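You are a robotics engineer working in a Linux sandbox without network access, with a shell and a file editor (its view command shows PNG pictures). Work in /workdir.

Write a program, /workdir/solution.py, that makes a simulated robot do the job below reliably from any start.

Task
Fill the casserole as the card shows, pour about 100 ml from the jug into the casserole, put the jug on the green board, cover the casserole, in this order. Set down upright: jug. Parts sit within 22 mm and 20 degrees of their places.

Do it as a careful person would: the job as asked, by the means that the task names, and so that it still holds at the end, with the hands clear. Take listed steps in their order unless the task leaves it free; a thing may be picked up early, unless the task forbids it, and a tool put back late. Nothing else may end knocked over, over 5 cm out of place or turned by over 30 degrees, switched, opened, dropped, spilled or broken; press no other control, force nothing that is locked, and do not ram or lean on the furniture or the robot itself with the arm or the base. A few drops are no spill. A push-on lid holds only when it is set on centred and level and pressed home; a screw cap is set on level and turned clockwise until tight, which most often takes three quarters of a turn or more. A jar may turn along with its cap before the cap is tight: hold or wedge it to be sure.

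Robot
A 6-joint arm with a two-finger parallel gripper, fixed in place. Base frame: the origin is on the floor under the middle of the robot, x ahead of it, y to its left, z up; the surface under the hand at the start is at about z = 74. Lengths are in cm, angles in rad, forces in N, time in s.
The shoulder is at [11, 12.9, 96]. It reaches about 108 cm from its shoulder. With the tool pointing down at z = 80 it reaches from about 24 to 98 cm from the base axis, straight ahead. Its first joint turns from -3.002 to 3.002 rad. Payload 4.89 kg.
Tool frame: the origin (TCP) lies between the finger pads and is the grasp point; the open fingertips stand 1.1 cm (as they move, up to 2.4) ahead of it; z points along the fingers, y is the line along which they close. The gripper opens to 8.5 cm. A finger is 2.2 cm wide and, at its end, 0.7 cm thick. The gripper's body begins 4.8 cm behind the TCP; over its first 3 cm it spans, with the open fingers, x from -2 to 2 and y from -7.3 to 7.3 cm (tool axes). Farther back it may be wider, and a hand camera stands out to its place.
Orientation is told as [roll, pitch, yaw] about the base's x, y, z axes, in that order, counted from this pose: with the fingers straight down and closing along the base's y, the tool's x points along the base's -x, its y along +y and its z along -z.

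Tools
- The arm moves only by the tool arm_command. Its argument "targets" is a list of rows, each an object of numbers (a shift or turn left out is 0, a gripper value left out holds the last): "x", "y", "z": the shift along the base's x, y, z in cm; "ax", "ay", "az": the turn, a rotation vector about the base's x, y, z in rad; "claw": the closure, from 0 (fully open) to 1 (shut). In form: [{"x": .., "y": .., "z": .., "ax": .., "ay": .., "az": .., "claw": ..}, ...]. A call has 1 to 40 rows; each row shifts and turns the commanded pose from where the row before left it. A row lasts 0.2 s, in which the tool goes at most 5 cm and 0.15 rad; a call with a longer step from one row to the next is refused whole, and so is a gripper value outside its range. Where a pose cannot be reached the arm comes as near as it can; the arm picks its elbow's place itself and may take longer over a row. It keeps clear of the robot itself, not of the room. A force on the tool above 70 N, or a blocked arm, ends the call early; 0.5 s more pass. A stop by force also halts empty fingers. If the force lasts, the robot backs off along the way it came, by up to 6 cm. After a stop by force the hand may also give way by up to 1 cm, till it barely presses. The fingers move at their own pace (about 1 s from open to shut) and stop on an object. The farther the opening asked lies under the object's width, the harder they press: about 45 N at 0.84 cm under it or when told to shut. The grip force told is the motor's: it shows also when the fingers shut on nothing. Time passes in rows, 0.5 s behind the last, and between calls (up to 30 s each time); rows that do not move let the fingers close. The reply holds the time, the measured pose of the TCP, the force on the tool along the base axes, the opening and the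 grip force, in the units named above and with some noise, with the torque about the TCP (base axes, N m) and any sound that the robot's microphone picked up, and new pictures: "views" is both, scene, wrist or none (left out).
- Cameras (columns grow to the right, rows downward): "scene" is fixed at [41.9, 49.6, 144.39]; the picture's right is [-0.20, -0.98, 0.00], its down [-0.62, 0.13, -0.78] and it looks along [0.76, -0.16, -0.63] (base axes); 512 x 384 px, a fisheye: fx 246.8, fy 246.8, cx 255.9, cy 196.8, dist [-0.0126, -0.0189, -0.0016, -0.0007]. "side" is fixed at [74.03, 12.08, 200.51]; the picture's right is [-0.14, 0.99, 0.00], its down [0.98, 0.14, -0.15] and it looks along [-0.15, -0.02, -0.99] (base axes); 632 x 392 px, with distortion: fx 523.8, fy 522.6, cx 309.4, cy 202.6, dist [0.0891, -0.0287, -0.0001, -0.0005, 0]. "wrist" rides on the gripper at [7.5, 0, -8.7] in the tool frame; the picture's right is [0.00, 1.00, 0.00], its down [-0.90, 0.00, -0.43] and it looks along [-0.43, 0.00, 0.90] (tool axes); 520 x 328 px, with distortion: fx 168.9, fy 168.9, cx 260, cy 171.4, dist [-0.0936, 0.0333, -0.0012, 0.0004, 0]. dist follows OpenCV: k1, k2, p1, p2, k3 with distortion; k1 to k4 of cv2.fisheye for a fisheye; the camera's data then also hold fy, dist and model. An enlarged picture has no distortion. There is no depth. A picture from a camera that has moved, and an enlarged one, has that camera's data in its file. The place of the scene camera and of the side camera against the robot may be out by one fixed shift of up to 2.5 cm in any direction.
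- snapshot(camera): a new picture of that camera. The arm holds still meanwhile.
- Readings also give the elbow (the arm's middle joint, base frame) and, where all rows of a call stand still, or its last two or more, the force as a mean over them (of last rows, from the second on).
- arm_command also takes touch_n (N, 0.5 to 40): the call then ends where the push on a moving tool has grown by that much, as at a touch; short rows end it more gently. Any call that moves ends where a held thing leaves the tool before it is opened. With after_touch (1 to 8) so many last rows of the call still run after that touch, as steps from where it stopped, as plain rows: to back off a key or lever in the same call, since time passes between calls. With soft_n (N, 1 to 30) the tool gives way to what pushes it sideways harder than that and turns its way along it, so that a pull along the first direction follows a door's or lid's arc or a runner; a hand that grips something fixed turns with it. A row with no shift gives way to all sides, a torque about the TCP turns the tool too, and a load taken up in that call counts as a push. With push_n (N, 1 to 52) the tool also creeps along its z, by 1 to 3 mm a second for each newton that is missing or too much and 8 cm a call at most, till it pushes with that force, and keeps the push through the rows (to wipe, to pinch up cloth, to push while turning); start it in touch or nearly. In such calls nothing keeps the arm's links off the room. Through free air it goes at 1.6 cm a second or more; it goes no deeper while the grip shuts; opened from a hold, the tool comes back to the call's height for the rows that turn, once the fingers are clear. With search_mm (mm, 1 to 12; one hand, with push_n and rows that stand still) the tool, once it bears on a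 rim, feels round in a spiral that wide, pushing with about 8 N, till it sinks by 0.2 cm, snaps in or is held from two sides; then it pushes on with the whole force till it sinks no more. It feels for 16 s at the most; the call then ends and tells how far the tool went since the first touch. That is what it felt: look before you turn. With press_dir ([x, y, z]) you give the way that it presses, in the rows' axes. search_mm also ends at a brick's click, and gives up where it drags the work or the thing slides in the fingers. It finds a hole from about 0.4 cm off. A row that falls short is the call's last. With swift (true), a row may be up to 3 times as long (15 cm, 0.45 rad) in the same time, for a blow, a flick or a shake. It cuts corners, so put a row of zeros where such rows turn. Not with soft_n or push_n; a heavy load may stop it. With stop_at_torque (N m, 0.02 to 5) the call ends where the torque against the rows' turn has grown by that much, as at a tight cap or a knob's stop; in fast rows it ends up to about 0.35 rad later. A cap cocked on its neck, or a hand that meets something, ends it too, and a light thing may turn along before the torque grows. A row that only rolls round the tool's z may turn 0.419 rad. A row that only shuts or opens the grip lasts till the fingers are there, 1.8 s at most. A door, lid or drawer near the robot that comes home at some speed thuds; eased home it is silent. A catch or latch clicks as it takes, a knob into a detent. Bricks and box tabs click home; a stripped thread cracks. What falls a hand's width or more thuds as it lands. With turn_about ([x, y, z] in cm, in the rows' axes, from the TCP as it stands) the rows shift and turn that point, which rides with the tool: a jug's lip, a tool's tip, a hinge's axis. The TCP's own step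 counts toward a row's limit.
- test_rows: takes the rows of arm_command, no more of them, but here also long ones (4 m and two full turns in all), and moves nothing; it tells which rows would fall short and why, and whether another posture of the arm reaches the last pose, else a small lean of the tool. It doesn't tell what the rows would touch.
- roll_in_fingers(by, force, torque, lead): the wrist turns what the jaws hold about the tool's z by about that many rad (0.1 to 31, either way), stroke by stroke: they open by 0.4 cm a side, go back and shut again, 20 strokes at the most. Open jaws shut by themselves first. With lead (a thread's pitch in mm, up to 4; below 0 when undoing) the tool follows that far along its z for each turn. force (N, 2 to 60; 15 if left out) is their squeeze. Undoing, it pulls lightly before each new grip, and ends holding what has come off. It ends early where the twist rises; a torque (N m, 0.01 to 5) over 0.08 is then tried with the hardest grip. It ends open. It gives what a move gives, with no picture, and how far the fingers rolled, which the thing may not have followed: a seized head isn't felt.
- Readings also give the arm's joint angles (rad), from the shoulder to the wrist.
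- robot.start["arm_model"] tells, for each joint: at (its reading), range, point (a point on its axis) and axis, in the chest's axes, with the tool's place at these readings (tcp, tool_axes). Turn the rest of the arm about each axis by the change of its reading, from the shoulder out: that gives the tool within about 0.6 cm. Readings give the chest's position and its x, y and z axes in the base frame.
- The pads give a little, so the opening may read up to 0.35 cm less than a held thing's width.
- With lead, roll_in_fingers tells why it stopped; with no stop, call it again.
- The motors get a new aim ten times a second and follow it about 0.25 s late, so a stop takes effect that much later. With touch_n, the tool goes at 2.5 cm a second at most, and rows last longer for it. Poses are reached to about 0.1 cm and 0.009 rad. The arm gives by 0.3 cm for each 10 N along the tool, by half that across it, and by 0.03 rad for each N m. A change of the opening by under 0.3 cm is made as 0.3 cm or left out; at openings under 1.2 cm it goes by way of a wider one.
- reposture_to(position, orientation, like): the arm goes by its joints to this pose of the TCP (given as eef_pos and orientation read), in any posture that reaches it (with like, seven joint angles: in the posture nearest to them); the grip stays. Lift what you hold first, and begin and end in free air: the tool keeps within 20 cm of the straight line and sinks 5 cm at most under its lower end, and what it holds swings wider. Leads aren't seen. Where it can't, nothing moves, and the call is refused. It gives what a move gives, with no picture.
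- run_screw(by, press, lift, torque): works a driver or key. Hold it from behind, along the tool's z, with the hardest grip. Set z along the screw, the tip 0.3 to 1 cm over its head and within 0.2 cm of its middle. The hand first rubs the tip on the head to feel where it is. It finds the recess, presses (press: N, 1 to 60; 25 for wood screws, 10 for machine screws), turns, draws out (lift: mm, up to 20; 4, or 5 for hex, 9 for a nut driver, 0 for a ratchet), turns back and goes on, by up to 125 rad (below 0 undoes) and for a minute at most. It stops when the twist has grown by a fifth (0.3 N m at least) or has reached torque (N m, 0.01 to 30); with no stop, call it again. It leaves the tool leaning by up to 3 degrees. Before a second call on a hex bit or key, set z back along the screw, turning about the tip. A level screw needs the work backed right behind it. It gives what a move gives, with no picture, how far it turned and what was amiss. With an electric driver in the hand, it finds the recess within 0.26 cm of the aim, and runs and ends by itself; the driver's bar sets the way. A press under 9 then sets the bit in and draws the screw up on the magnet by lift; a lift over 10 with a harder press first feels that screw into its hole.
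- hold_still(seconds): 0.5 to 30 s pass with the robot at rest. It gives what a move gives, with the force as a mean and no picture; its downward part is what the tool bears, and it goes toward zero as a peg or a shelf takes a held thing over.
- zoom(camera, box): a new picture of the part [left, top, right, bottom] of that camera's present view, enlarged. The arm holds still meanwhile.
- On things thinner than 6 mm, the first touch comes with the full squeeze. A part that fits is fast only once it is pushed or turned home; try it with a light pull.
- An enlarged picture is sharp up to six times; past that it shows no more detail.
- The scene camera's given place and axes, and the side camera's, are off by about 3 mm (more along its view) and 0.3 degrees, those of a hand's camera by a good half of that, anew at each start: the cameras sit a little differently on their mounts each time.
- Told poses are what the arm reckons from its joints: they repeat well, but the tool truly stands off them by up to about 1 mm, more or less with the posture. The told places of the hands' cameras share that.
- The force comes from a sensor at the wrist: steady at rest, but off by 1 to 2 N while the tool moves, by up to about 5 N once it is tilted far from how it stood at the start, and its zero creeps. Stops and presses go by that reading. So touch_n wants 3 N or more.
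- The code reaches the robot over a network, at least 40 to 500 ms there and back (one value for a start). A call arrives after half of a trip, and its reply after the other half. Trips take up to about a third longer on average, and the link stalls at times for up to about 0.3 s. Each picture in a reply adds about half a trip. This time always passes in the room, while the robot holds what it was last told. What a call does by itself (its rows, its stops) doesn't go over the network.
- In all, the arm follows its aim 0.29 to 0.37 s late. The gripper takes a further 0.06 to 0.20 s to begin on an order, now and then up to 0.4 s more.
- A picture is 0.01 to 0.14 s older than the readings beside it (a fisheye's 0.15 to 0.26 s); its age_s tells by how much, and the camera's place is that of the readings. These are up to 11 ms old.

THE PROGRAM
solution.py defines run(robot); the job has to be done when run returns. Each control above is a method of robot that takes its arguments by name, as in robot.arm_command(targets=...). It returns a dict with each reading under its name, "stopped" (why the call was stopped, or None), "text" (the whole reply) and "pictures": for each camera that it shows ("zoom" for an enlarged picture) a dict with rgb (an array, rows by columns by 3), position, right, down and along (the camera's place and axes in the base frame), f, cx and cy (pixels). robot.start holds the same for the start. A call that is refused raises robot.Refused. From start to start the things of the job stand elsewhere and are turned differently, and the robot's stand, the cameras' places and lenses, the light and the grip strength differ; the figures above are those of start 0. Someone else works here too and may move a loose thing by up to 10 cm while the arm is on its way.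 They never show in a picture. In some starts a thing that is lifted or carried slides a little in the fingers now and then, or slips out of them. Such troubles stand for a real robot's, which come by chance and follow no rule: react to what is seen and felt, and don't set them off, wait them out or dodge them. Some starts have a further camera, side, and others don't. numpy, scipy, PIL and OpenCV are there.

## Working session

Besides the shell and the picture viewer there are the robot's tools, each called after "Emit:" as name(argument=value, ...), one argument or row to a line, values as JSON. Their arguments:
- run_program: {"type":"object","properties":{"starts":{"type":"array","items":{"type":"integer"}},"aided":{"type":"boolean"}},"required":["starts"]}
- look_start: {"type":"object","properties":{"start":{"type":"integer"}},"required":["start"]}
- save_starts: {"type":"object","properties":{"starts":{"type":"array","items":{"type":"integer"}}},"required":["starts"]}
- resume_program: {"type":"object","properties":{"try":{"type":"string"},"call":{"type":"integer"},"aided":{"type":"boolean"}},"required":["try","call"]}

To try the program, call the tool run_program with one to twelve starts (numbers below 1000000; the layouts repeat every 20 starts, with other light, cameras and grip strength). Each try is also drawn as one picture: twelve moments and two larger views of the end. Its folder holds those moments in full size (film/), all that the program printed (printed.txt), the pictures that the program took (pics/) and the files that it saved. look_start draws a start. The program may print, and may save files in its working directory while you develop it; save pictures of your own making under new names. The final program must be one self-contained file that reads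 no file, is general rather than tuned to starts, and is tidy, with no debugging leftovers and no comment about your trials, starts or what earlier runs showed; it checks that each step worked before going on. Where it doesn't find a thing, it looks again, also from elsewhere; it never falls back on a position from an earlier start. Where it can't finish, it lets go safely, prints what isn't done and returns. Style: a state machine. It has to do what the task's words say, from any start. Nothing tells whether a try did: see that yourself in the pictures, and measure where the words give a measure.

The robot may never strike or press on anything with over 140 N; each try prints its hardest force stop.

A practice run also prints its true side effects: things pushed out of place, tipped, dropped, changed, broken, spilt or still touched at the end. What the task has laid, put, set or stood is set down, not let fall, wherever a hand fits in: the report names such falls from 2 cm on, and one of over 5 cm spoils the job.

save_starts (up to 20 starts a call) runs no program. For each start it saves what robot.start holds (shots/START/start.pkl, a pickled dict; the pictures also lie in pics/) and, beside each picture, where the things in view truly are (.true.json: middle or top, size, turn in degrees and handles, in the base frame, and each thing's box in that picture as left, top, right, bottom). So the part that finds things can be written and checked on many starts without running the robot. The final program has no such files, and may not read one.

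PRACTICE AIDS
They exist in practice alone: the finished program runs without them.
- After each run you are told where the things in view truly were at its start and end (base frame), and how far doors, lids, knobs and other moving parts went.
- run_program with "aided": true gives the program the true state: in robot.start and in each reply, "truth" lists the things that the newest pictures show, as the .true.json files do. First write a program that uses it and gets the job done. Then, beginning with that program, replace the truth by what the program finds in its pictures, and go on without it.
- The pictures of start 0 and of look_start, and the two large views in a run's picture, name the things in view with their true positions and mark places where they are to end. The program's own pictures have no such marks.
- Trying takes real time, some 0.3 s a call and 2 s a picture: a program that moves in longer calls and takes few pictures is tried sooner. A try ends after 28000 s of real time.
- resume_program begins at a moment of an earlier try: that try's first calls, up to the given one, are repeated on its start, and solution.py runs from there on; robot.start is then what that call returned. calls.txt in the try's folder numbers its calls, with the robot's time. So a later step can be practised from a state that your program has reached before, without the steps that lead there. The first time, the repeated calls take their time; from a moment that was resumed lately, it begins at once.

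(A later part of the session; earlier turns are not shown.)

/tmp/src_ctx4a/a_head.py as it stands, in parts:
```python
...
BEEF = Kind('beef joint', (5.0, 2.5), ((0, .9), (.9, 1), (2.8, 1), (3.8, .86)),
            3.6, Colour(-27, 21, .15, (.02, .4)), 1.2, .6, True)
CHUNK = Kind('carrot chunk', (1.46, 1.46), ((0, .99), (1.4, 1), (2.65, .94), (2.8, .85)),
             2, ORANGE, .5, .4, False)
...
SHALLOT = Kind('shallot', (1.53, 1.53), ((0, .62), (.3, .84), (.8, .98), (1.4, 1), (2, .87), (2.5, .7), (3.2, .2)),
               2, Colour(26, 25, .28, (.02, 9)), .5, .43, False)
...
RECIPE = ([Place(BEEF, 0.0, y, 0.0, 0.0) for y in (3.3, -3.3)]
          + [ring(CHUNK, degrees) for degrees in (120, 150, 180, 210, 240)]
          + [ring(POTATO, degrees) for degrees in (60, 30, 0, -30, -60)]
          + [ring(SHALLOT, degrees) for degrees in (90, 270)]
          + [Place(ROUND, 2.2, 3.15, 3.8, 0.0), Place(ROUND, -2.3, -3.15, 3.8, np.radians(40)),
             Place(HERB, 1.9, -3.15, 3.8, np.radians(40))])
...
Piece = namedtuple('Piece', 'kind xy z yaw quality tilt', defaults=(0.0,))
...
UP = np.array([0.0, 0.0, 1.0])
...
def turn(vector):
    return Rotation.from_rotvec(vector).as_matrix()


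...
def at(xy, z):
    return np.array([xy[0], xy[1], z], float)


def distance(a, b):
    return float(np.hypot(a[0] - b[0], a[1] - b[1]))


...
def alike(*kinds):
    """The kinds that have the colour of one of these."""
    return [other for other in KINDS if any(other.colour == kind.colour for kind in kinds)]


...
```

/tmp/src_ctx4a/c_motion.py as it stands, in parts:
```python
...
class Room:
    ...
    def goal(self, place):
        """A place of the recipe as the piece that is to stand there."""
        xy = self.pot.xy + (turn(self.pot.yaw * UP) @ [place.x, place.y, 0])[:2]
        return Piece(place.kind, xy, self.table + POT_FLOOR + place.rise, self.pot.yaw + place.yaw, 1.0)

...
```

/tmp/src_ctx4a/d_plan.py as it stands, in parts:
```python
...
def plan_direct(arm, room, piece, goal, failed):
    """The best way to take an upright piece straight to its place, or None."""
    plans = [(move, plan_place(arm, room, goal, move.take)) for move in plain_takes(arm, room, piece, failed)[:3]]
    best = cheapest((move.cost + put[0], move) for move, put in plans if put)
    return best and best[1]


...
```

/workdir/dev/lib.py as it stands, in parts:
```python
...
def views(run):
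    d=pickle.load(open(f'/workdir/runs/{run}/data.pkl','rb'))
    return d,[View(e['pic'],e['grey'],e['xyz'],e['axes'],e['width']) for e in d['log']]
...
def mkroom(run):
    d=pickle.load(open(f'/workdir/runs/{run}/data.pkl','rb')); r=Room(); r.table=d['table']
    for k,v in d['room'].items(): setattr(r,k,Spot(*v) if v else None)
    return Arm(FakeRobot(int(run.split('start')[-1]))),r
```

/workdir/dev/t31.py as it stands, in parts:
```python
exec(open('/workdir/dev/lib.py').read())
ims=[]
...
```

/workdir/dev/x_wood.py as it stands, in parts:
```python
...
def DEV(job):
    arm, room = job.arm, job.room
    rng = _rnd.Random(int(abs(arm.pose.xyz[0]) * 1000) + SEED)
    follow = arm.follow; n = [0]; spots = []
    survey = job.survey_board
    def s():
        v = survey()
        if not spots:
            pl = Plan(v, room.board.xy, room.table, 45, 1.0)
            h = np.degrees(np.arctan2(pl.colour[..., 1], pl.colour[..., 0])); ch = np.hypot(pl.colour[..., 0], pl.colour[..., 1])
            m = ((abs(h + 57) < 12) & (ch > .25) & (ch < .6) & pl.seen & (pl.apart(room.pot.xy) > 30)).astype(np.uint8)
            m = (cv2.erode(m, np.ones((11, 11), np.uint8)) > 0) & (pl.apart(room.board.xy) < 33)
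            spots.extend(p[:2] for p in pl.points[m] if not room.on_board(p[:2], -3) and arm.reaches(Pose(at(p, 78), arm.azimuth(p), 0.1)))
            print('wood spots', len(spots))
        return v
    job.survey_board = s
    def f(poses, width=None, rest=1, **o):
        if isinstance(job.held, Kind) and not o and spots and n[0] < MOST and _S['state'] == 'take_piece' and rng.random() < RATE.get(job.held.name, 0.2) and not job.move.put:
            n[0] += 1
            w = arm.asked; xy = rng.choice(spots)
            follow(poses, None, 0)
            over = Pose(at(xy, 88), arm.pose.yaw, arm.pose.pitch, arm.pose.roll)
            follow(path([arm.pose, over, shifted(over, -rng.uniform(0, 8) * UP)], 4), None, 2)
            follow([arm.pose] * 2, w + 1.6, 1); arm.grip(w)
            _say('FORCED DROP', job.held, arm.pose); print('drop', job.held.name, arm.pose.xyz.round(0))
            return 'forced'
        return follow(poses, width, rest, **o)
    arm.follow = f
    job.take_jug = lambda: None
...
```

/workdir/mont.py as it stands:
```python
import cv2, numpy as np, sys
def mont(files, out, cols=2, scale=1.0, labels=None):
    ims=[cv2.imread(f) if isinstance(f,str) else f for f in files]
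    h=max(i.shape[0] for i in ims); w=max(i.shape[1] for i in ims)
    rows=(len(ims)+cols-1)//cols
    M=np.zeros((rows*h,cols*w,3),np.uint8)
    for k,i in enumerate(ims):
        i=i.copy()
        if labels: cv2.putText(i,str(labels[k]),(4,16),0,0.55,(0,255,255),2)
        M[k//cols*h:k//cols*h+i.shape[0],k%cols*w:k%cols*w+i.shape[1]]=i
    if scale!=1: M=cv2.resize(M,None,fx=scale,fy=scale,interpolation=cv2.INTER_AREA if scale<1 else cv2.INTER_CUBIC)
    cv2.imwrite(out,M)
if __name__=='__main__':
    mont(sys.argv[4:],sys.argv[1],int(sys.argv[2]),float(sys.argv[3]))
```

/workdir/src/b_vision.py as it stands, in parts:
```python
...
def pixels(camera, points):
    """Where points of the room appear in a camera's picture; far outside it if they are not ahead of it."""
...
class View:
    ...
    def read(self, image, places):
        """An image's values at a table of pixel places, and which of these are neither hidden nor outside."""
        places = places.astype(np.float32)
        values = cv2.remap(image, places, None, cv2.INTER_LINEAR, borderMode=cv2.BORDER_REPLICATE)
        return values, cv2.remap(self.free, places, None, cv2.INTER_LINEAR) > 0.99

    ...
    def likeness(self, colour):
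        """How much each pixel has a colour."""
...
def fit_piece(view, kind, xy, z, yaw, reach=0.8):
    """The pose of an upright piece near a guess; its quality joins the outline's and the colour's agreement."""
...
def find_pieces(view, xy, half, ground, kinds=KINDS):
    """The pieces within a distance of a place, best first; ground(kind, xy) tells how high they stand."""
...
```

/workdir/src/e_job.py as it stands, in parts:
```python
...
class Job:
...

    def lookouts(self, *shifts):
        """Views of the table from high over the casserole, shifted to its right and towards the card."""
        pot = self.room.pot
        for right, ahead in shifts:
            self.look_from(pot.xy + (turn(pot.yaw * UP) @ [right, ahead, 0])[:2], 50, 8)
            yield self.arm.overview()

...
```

Emit:
run_program(
  starts=[60,62,65,68,74,76],
  aided=true,
)

```text
start 60: the program ran to its end; ended at 411 s after 210 calls; force stops 0; side effects: none; picture: runs/033_start60/film.png
truly, at the start (base frame, cm): casserole middle [69.1, 12.6, 78.3], turned -93.0 degrees; seared beef joint middle [66.6, -20.4, 76.7], turned 19.0 degrees; seared beef joint middle [79.1, -16.9, 76.7], turned 13.0 degrees; carrot chunk middle [70.8, -46.9, 76.2], turned 73.0 degrees; carrot chunk middle [76.9, -45.2, 76.2], turned 19.0 degrees; carrot chunk middle [83.1, -43.5, 76.2], turned 159.0 degrees; carrot chunk middle [89.2, -41.8, 76.2], turned 68.0 degrees; carrot chunk middle [69.1, -40.9, 76.2], turned 61.0 degrees; potato half middle [67.4, -34.8, 76.0], turned 107.0 degrees; potato half middle [73.5, -33.1, 76.0], turned -163.0 degrees; potato half middle [79.7, -31.4, 76.0], turned 131.0 degrees; potato half middle [85.9, -29.6, 76.0], turned 52.0 degrees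; potato half middle [87.6, -35.7, 76.0], turned 122.0 degrees; peeled shallot middle [75.2, -39.1, 76.4], turned 22.0 degrees; peeled shallot middle [81.4, -37.4, 76.4], turned 103.0 degrees; carrot round middle [65.6, -28.3, 75.4], turned 129.0 degrees
truly, at the end (base frame, cm): casserole middle [69.1, 12.6, 78.3], turned -93.0 degrees; seared beef joint middle [65.9, 12.7, 76.4], turned 86.0 degrees; seared beef joint middle [72.6, 12.4, 76.4], turned 87.0 degrees; carrot chunk middle [69.6, 21.5, 75.9], turned 11.0 degrees; carrot chunk middle [71.6, -57.9, 75.4], turned 21.0 degrees; carrot chunk middle [77.0, 16.7, 75.9], turned -144.0 degrees; carrot chunk middle [74.0, 20.0, 75.9], turned -28.0 degrees; carrot chunk middle [65.0, 20.6, 75.9], turned 32.0 degrees; potato half middle [67.4, -34.8, 76.0], turned 107.0 degrees; potato half middle [73.5, -33.1, 76.0], turned -163.0 degrees; potato half middle [79.7, -31.4, 76.0], turned 131.0 degrees; potato half middle [85.9, -29.6, 76.0], turned 52.0 degrees; potato half middle [87.6, -35.7, 76.0], turned 122.0 degrees; peeled shallot middle [75.2, -39.1, 76.4], turned 22.0 degrees; peeled shallot middle [81.4, -37.4, 76.4], turned 103.0 degrees; carrot round middle [65.6, -28.3, 75.4], turned 129.0 degrees
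wood spots 111
drop carrot chunk [ 71. -58.  82.]
170 again: the arm did not get there (forced)
263 again: the arm did not get there (stopped in row 5: the held thing left the tool; the commanded pose is now the measured one)
Stopped: could not find the carrot chunk for place 7. Not done: filling the casserole, pouring the wine, putting the jug on the board, covering the casserole.

start 62: the program ran to its end; ended at 219 s after 101 calls; force stops 0; side effects: none; picture: runs/033_start62/film.png
truly, at the start (base frame, cm): casserole middle [66.0, -45.1, 78.3], turned -134.0 degrees; seared beef joint middle [23.8, -88.5, 76.7], turned 110.0 degrees; seared beef joint middle [20.1, -76.0, 76.7], turned 104.0 degrees; carrot chunk middle [50.3, -83.9, 76.2], turned 163.0 degrees; carrot chunk middle [48.5, -77.7, 76.2], turned 110.0 degrees; carrot chunk middle [46.7, -71.6, 76.2], turned -110.0 degrees; carrot chunk middle [44.8, -65.5, 76.2], turned 159.0 degrees; carrot chunk middle [44.2, -85.7, 76.2], turned 152.0 degrees; potato half middle [38.2, -87.4, 76.0], turned -162.0 degrees; potato half middle [36.4, -81.3, 76.0], turned -72.0 degrees; potato half middle [34.6, -75.2, 76.0], turned -138.0 degrees; potato half middle [32.8, -69.0, 76.0], turned 142.0 degrees; potato half middle [38.8, -67.2, 76.0], turned -147.0 degrees; peeled shallot middle [42.4, -79.5, 76.4], turned 113.0 degrees; peeled shallot middle [40.6, -73.4, 76.4], turned -166.0 degrees; carrot round middle [31.8, -89.3, 75.4], turned -140.0 degrees
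truly, at the end (base frame, cm): casserole middle [66.0, -45.1, 78.3], turned -134.0 degrees; seared beef joint middle [68.5, -47.3, 76.4], turned 44.0 degrees; seared beef joint middle [7.8, -85.0, 75.9], turned 105.0 degrees; carrot chunk middle [50.3, -83.9, 76.2], turned 163.0 degrees; carrot chunk middle [48.5, -77.7, 76.2], turned 110.0 degrees; carrot chunk middle [46.7, -71.6, 76.2], turned -110.0 degrees; carrot chunk middle [44.8, -65.5, 76.2], turned 159.0 degrees; carrot chunk middle [44.2, -85.7, 76.2], turned 152.0 degrees; potato half middle [38.2, -87.4, 76.0], turned -162.0 degrees; potato half middle [36.4, -81.3, 76.0], turned -72.0 degrees; potato half middle [34.6, -75.2, 76.0], turned -138.0 degrees; potato half middle [32.8, -69.0, 76.0], turned 142.0 degrees; potato half middle [38.8, -67.2, 76.0], turned -147.0 degrees; peeled shallot middle [42.4, -79.5, 76.4], turned 113.0 degrees; peeled shallot middle [40.6, -73.4, 76.4], turned -166.0 degrees; carrot round middle [31.8, -89.3, 75.4], turned -140.0 degrees
wood spots 92
drop beef joint [  8. -85.  81.]
60 again: the arm did not get there (forced)
drop beef joint [  8. -85.  83.]
122 again: the arm did not get there (forced)
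Stopped: could not find the beef joint for place 2. Not done: filling the casserole, pouring the wine, putting the jug on the board, covering the casserole.

start 65: the program ran to its end; ended at 1107 s after 459 calls; force stops 0; side effects: none; picture: runs/033_start65/film.png
truly, at the start (base frame, cm): casserole middle [67.1, 8.9, 78.3], turned -93.0 degrees; seared beef joint middle [90.8, -41.6, 76.7], turned -162.0 degrees; seared beef joint middle [78.2, -45.0, 76.7], turned -167.0 degrees; carrot chunk middle [86.9, -15.0, 76.2], turned -108.0 degrees; carrot chunk middle [80.7, -16.7, 76.2], turned -161.0 degrees; carrot chunk middle [74.5, -18.4, 76.2], turned -22.0 degrees; carrot chunk middle [68.3, -20.0, 76.2], turned -112.0 degrees; carrot chunk middle [88.5, -21.1, 76.2], turned -120.0 degrees; potato half middle [90.1, -27.2, 76.0], turned -74.0 degrees; potato half middle [84.0, -28.9, 76.0], turned 17.0 degrees; potato half middle [77.8, -30.5, 76.0], turned -49.0 degrees; potato half middle [71.6, -32.2, 76.0], turned -129.0 degrees; potato half middle [70.0, -26.1, 76.0], turned -58.0 degrees; peeled shallot middle [82.3, -22.8, 76.4], turned -158.0 degrees; peeled shallot middle [76.1, -24.4, 76.4], turned -78.0 degrees; carrot round middle [91.9, -33.7, 75.4], turned -52.0 degrees
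truly, at the end (base frame, cm): casserole middle [67.1, 8.9, 78.3], turned -93.0 degrees; seared beef joint middle [63.8, 8.9, 76.4], turned -92.0 degrees; seared beef joint middle [70.5, 8.8, 76.4], turned -92.0 degrees; carrot chunk middle [59.4, 13.8, 75.9], turned 173.0 degrees; carrot chunk middle [63.0, 16.8, 75.9], turned -113.0 degrees; carrot chunk middle [71.8, 16.3, 75.9], turned 48.0 degrees; carrot chunk middle [67.5, 17.7, 75.9], turned -8.0 degrees; carrot chunk middle [74.9, 12.9, 75.9], turned -77.0 degrees; potato half middle [74.7, 4.0, 75.8], turned -31.0 degrees; potato half middle [71.3, 1.1, 75.8], turned -60.0 degrees; potato half middle [66.9, 0.0, 75.8], turned -90.0 degrees; potato half middle [62.4, 1.2, 75.8], turned -128.0 degrees; potato half middle [59.0, 4.6, 75.8], turned 18.0 degrees; peeled shallot middle [75.9, 8.4, 76.2], turned -144.0 degrees; peeled shallot middle [58.1, 9.2, 76.2], turned -61.0 degrees; carrot round middle [70.1, 6.5, 78.9], turned -53.0 degrees
wood spots 72
drop carrot chunk [ 74. -39.  88.]
169 again: the arm did not get there (forced)
drop carrot chunk [ 63. -55.  81.]
214 again: the arm did not get there (forced)
257 again: the fingers closed on no carrot chunk
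drop carrot chunk [ 65. -52.  87.]
447 again: the arm did not get there (forced)
drop carrot round [ 64. -55.  85.]
875 again: the arm did not get there (forced)
drop carrot round [ 62. -56.  84.]
922 again: the arm did not get there (forced)

start 68: the program ran to its end; ended at 170 s after 87 calls; force stops 0; side effects: none; picture: runs/033_start68/film.png
truly, at the start (base frame, cm): casserole middle [62.4, -50.6, 78.3], turned -137.0 degrees; seared beef joint middle [21.1, -53.9, 76.7], turned -15.0 degrees; seared beef joint middle [33.5, -57.9, 76.7], turned -20.0 degrees; carrot chunk middle [10.0, -78.4, 76.2], turned 39.0 degrees; carrot chunk middle [16.0, -80.4, 76.2], turned -14.0 degrees; carrot chunk middle [22.1, -82.3, 76.2], turned 125.0 degrees; carrot chunk middle [28.2, -84.3, 76.2], turned 35.0 degrees; carrot chunk middle [11.9, -72.4, 76.2], turned 28.0 degrees; potato half middle [13.8, -66.4, 76.0], turned 73.0 degrees; potato half middle [19.9, -68.4, 76.0], turned 164.0 degrees; potato half middle [26.0, -70.3, 76.0], turned 98.0 degrees; potato half middle [32.1, -72.3, 76.0], turned 18.0 degrees; potato half middle [30.2, -78.3, 76.0], turned 89.0 degrees; peeled shallot middle [18.0, -74.4, 76.4], turned -11.0 degrees; peeled shallot middle [24.1, -76.3, 76.4], turned 69.0 degrees; carrot round middle [15.9, -60.0, 75.4], turned 96.0 degrees
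truly, at the end (base frame, cm): casserole middle [62.4, -50.6, 78.3], turned -137.0 degrees; seared beef joint middle [64.5, -53.1, 76.4], turned 42.0 degrees; seared beef joint middle [-6.6, -79.1, 75.9], turned -20.0 degrees; carrot chunk middle [10.0, -78.4, 76.2], turned 39.0 degrees; carrot chunk middle [16.0, -80.4, 76.2], turned -14.0 degrees; carrot chunk middle [22.1, -82.3, 76.2], turned 125.0 degrees; carrot chunk middle [28.2, -84.3, 76.2], turned 35.0 degrees; carrot chunk middle [11.9, -72.4, 76.2], turned 28.0 degrees; potato half middle [13.8, -66.4, 76.0], turned 73.0 degrees; potato half middle [19.9, -68.4, 76.0], turned 164.0 degrees; potato half middle [26.0, -70.3, 76.0], turned 98.0 degrees; potato half middle [32.1, -72.3, 76.0], turned 18.0 degrees; potato half middle [30.2, -78.3, 76.0], turned 89.0 degrees; peeled shallot middle [18.0, -74.4, 76.4], turned -11.0 degrees; peeled shallot middle [24.1, -76.3, 76.4], turned 69.0 degrees; carrot round middle [15.9, -60.0, 75.4], turned 96.0 degrees
wood spots 67
drop beef joint [ -6. -79.  81.]
54 again: the arm did not get there (forced)
Stopped: could not find the beef joint for place 2. Not done: filling the casserole, pouring the wine, putting the jug on the board, covering the casserole.

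start 74: the program ran to its end; ended at 885 s after 433 calls; force stops 0; side effects: none; picture: runs/033_start74/film.png
truly, at the start (base frame, cm): casserole middle [68.7, 12.0, 78.3], turned -92.0 degrees; seared beef joint middle [73.1, -45.7, 76.7], turned 139.0 degrees; seared beef joint middle [63.7, -36.7, 76.7], turned 134.0 degrees; carrot chunk middle [93.8, -28.6, 76.2], turned -167.0 degrees; carrot chunk middle [89.2, -24.1, 76.2], turned 140.0 degrees; carrot chunk middle [84.5, -19.7, 76.2], turned -81.0 degrees; carrot chunk middle [79.9, -15.3, 76.2], turned -171.0 degrees; carrot chunk middle [89.4, -33.1, 76.2], turned -178.0 degrees; potato half middle [85.1, -37.7, 76.0], turned -133.0 degrees; potato half middle [80.4, -33.2, 76.0], turned -42.0 degrees; potato half middle [75.8, -28.8, 76.0], turned -108.0 degrees; potato half middle [71.2, -24.4, 76.0], turned 172.0 degrees; potato half middle [75.6, -19.8, 76.0], turned -117.0 degrees; peeled shallot middle [84.8, -28.7, 76.4], turned 143.0 degrees; peeled shallot middle [80.2, -24.3, 76.4], turned -137.0 degrees; carrot round middle [80.4, -42.5, 75.4], turned -110.0 degrees
truly, at the end (base frame, cm): casserole middle [68.7, 12.0, 78.3], turned -92.0 degrees; seared beef joint middle [72.2, 12.1, 76.4], turned 86.0 degrees; seared beef joint middle [65.5, 12.1, 76.4], turned 88.0 degrees; carrot chunk middle [69.1, 20.7, 75.9], turned -61.0 degrees; carrot chunk middle [64.6, 20.0, 75.9], turned 86.0 degrees; carrot chunk middle [73.5, 19.4, 75.9], turned -69.0 degrees; carrot chunk middle [76.6, 16.2, 75.9], turned -131.0 degrees; carrot chunk middle [61.4, 16.7, 75.9], turned -111.0 degrees; potato half middle [76.4, 7.3, 75.8], turned 147.0 degrees; potato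 half middle [73.1, 4.2, 75.8], turned -60.0 degrees; potato half middle [68.7, 3.1, 75.8], turned -91.0 degrees; potato half middle [64.2, 4.2, 75.8], turned -123.0 degrees; potato half middle [60.8, 7.7, 75.8], turned -157.0 degrees; peeled shallot middle [66.6, -59.3, 75.6], turned 152.0 degrees; peeled shallot middle [77.6, 11.7, 76.2], turned -121.0 degrees; carrot round middle [80.4, -42.5, 75.4], turned -110.0 degrees
wood spots 112
drop carrot chunk [ 59. -52.  80.]
116 again: the arm did not get there (forced)
drop carrot chunk [ 58. -54.  81.]
158 again: the arm did not get there (forced)
196 again: the fingers closed on no carrot chunk
drop carrot chunk [ 64. -58.  83.]
390 again: the arm did not get there (forced)
drop shallot [ 67. -59.  84.]
748 again: the arm did not get there (forced)
Stopped: could not find the shallot for place 14. Not done: filling the casserole, pouring the wine, putting the jug on the board, covering the casserole.

start 76: the program ran to its end; ended at 173 s after 89 calls; force stops 0; side effects: none; picture: runs/033_start76/film.png
truly, at the start (base frame, cm): casserole middle [69.3, 27.5, 78.3], turned -89.0 degrees; seared beef joint middle [55.7, -2.9, 76.7], turned -34.0 degrees; seared beef joint middle [66.1, -10.8, 76.7], turned -39.0 degrees; carrot chunk middle [37.1, -22.4, 76.2], turned 20.0 degrees; carrot chunk middle [42.2, -26.2, 76.2], turned -34.0 degrees; carrot chunk middle [47.3, -30.1, 76.2], turned 106.0 degrees; carrot chunk middle [52.4, -33.9, 76.2], turned 16.0 degrees; carrot chunk middle [40.9, -17.3, 76.2], turned 8.0 degrees; potato half middle [44.7, -12.3, 76.0], turned 54.0 degrees; potato half middle [49.8, -16.2, 76.0], turned 144.0 degrees; potato half middle [54.9, -20.0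, 76.0], turned 79.0 degrees; potato half middle [60.0, -23.9, 76.0], turned -1.0 degrees; potato half middle [56.2, -28.9, 76.0], turned 70.0 degrees; peeled shallot middle [46.0, -21.2, 76.4], turned -31.0 degrees; peeled shallot middle [51.1, -25.1, 76.4], turned 50.0 degrees; carrot round middle [48.7, -7.0, 75.4], turned 76.0 degrees
truly, at the end (base frame, cm): casserole middle [69.3, 27.5, 78.3], turned -89.0 degrees; seared beef joint middle [72.7, 27.7, 76.4], turned -90.0 degrees; seared beef joint middle [47.2, -46.5, 75.9], turned -37.0 degrees; carrot chunk middle [37.1, -22.4, 76.2], turned 20.0 degrees; carrot chunk middle [42.2, -26.2, 76.2], turned -34.0 degrees; carrot chunk middle [47.3, -30.1, 76.2], turned 106.0 degrees; carrot chunk middle [52.4, -33.9, 76.2], turned 16.0 degrees; carrot chunk middle [40.9, -17.3, 76.2], turned 8.0 degrees; potato half middle [44.7, -12.3, 76.0], turned 54.0 degrees; potato half middle [49.8, -16.2, 76.0], turned 144.0 degrees; potato half middle [54.9, -20.0, 76.0], turned 79.0 degrees; potato half middle [60.0, -23.9, 76.0], turned -1.0 degrees; potato half middle [56.2, -28.9, 76.0], turned 70.0 degrees; peeled shallot middle [46.0, -21.2, 76.4], turned -31.0 degrees; peeled shallot middle [51.1, -25.1, 76.4], turned 50.0 degrees; carrot round middle [48.7, -7.0, 75.4], turned 76.0 degrees
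wood spots 105
drop beef joint [ 46. -48.  85.]
57 again: the arm did not get there (forced)
Stopped: could not find the beef joint for place 2. Not done: filling the casserole, pouring the wine, putting the jug on the board, covering the casserole.
```

```bash
cd /workdir && cat > /tmp/a.py <<'E'
exec(open('dev/lib.py').read())
cases=[('033_start60',CHUNK,(71.6,-57.9),21),('033_start62',BEEF,(7.8,-85),105),('033_start68',BEEF,(-6.6,-79.1),-20),('033_start76',BEEF,(47.2,-46.5),-37),('033_start74',SHALLOT,(66.6,-59.3),0)]
ims=[];lab=[]
for run,kind,xy,yaw in cases:
    d,vs=views(run); arm,room=mkroom(run); xy=np.array(xy); n=0
    print(run,'board dist %.1f'%distance(xy,room.board.xy),'pot frame',(at(xy-room.pot.xy,0)@turn(room.pot.yaw*UP))[:2])
    for i,(e,v) in enumerate(zip(d['log'],vs)):
        if not any(distance(t['centre'],xy)<1 for t in e['truth'] or []): continue
        c=pixels(v.camera,at(xy,75.4))
        if not(0<c[0]<v.free.shape[1] and 0<c[1]<v.free.shape[0]) or not v.free[int(c[1]),int(c[0])]: continue
        seen=find_pieces(v,xy,4,room.ground,alike(kind))
        p=fit_piece(v,kind,xy,74.0,np.radians(yaw))
        print('   ',i,e['by'],'eye dist %.0f'%distance(v.eye,xy),[(q.kind.name,round(q.quality,2)) for q in seen],'fit %.2f'%p.quality)
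        if n<3 and e['by'] in('lookouts','survey_board'):
            n+=1
            cut=lambda im: cv2.resize(cv2.getRectSubPix(im,(80,80),(float(c[0]),float(c[1]))),None,fx=3,fy=3)
            ims+=[cut(v.camera['rgb'][...,::-1].copy()),cut(cv2.cvtColor((v.likeness(kind.colour)*255).astype(np.uint8),cv2.COLOR_GRAY2BGR))]; lab+=[run[4:]+' %d'%i,'']
    while n<3: n+=1; ims+=[np.zeros((240,240,3),np.uint8)]*2; lab+=['','']
mont(ims,'v/a.png',6,1,labels=lab)
E
python /tmp/a.py
```

```text
033_start60 board dist 27.3 pot frame [70.36  5.53]
    24 survey_board eye dist 31 [('carrot chunk', 0.76)] fit 0.73
    25 examine_piece eye dist 20 [('carrot round', 0.43)] fit 0.78
    26 examine_piece eye dist 5 [('carrot chunk', 0.84)] fit 0.84
    27 examine_piece eye dist 20 [('carrot chunk', 0.74)] fit 0.74
    34 sight_piece eye dist 10 [('carrot chunk', 0.85)] fit 0.85
    35 survey_board eye dist 31 [('carrot round', 0.77)] fit 0.76
    36 examine_piece eye dist 20 [] fit 0.78
    37 examine_piece eye dist 5 [('carrot chunk', 0.86)] fit 0.87
    38 examine_piece eye dist 21 [('carrot chunk', 0.72)] fit 0.72
    49 lookouts eye dist 59 [('carrot chunk', 0.75)] fit 0.67
    50 lookouts eye dist 26 [('carrot round', 0.69)] fit 0.46
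    51 examine_piece eye dist 20 [('carrot round', 0.42)] fit 0.79
    52 examine_piece eye dist 6 [('carrot chunk', 0.88)] fit 0.88
    53 examine_piece eye dist 20 [('carrot chunk', 0.73)] fit 0.73
    56 search_piece eye dist 25 [('carrot chunk', 0.75)] fit 0.75
    63 examine_piece eye dist 20 [('carrot round', 0.43)] fit 0.80
    64 examine_piece eye dist 5 [('carrot chunk', 0.85)] fit 0.86
    65 examine_piece eye dist 21 [('carrot chunk', 0.73)] fit 0.73
    69 lookouts eye dist 59 [('carrot chunk', 0.74)] fit 0.73
    70 lookouts eye dist 26 [('carrot round', 0.63)] fit 0.36
    71 examine_piece eye dist 20 [('carrot round', 0.44)] fit 0.79
    72 examine_piece eye dist 6 [('carrot chunk', 0.89)] fit 0.89
    73 examine_piece eye dist 20 [('carrot chunk', 0.73)] fit 0.73
033_start62 board dist 27.9 pot frame [ 69.22 -13.56]
    18 survey_board eye dist 29 [('beef joint', 0.76)] fit 0.77
    22 search_piece eye dist 32 [] fit 0.00
    26 lookouts eye dist 50 [('beef joint', 0.74)] fit 0.74
    27 lookouts eye dist 15 [('beef joint', 0.76)] fit 0.76
    28 lookouts eye dist 70 [('beef joint', 0.62)] fit 0.61
    30 search_piece eye dist 24 [('beef joint', 0.54)] fit 0.52
    34 lookouts eye dist 50 [('beef joint', 0.75)] fit 0.75
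    35 lookouts eye dist 15 [('beef joint', 0.78)] fit 0.78
    36 lookouts eye dist 70 [('beef joint', 0.59)] fit 0.54
033_start68 board dist 32.0 pot frame [ 69.84 -26.18]
    11 survey_board eye dist 34 [('beef joint', 0.74)] fit 0.74
    23 lookouts eye dist 50 [('beef joint', 0.7)] fit 0.69
    24 lookouts eye dist 18 [('beef joint', 0.75)] fit 0.76
    27 search_piece eye dist 29 [('beef joint', 0.53)] fit 0.54
    31 lookouts eye dist 50 [('beef joint', 0.68)] fit 0.68
    32 lookouts eye dist 18 [('beef joint', 0.76)] fit 0.75
033_start76 board dist 30.2 pot frame [ 73.64 -23.46]
    12 survey_board eye dist 33 [('beef joint', 0.75)] fit 0.75
    24 lookouts eye dist 51 [('beef joint', 0.76)] fit 0.77
    25 lookouts eye dist 18 [('beef joint', 0.74)] fit 0.74
    28 search_piece eye dist 28 [('beef joint', 0.44)] fit 0.44
    32 lookouts eye dist 51 [('beef joint', 0.75)] fit 0.75
    33 lookouts eye dist 18 [('beef joint', 0.75)] fit 0.75
033_start74 board dist 30.0 pot frame [71.26  0.29]
    114 survey_board eye dist 32 [('shallot', 0.87)] fit 0.88
    125 lookouts eye dist 57 [('shallot', 0.53)] fit 0.53
    126 lookouts eye dist 22 [('shallot', 0.65)] fit 0.65
    127 examine_piece eye dist 20 [('shallot', 0.99)] fit 0.99
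    128 examine_piece eye dist 3 [('shallot', 1.0)] fit 1.00
    129 examine_piece eye dist 20 [('shallot', 0.98)] fit 0.98
    132 search_piece eye dist 27 [('shallot', 0.96)] fit 0.95
    136 lookouts eye dist 57 [('shallot', 0.55)] fit 0.55
    137 lookouts eye dist 22 [('shallot', 0.63)] fit 0.63
    138 examine_piece eye dist 20 [('shallot', 0.99)] fit 0.99
    139 examine_piece eye dist 3 [('shallot', 1.0)] fit 1.00
    140 examine_piece eye dist 20 [('shallot', 0.98)] fit 0.98
```

View /workdir/v/a.png

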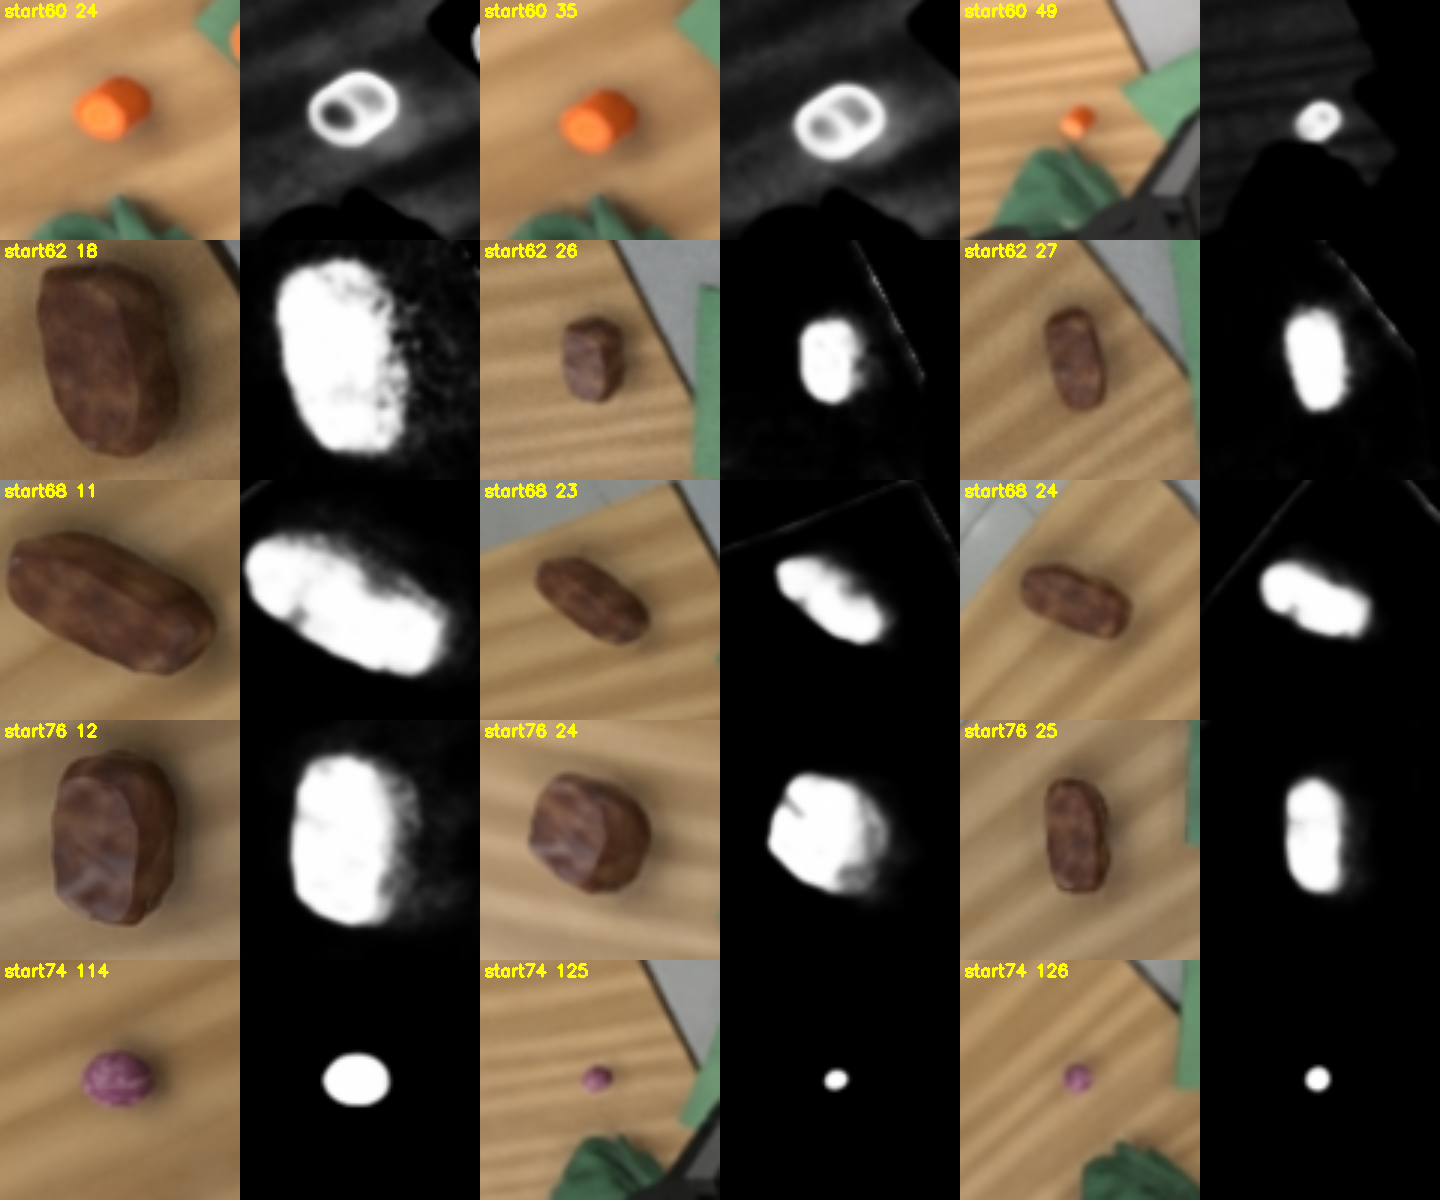

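```bash
cd /workdir && cat > /tmp/a.py <<'E'
exec(open('dev/lib.py').read())
cases=[('033_start60',CHUNK,(71.6,-57.9),21),('033_start62',BEEF,(7.8,-85),105),('033_start68',BEEF,(-6.6,-79.1),-20),('033_start76',BEEF,(47.2,-46.5),-37),('033_start74',SHALLOT,(66.6,-59.3),0)]
for S in (72,200):
  SURVEYED=S
  for run,kind,xy,yaw in cases:
    arm,room=mkroom(run); p=Piece(kind,np.array(xy),74.,np.radians(yaw),1); room.loose=[p]
    m=plan_direct(arm,room,p,room.goal([x for x in RECIPE if x.kind is kind][0]),[])
    print(S,run,m and round(m.cost,2))
ims=[cv2.imread(sorted(glob.glob(f'shots/{n}/pics/*scene.png'))[0]) for n in range(20)]
mont([cv2.resize(i,(384,288)) for i in ims],'v/a.png',4,1,labels=[str(n) for n in range(20)])
E
python /tmp/a.py
```

```text
72 033_start60 None
72 033_start62 None
72 033_start68 None
72 033_start76 None
72 033_start74 None
200 033_start60 0.0
200 033_start62 0.04
200 033_start68 0.21
200 033_start76 0.03
200 033_start74 0.0
```

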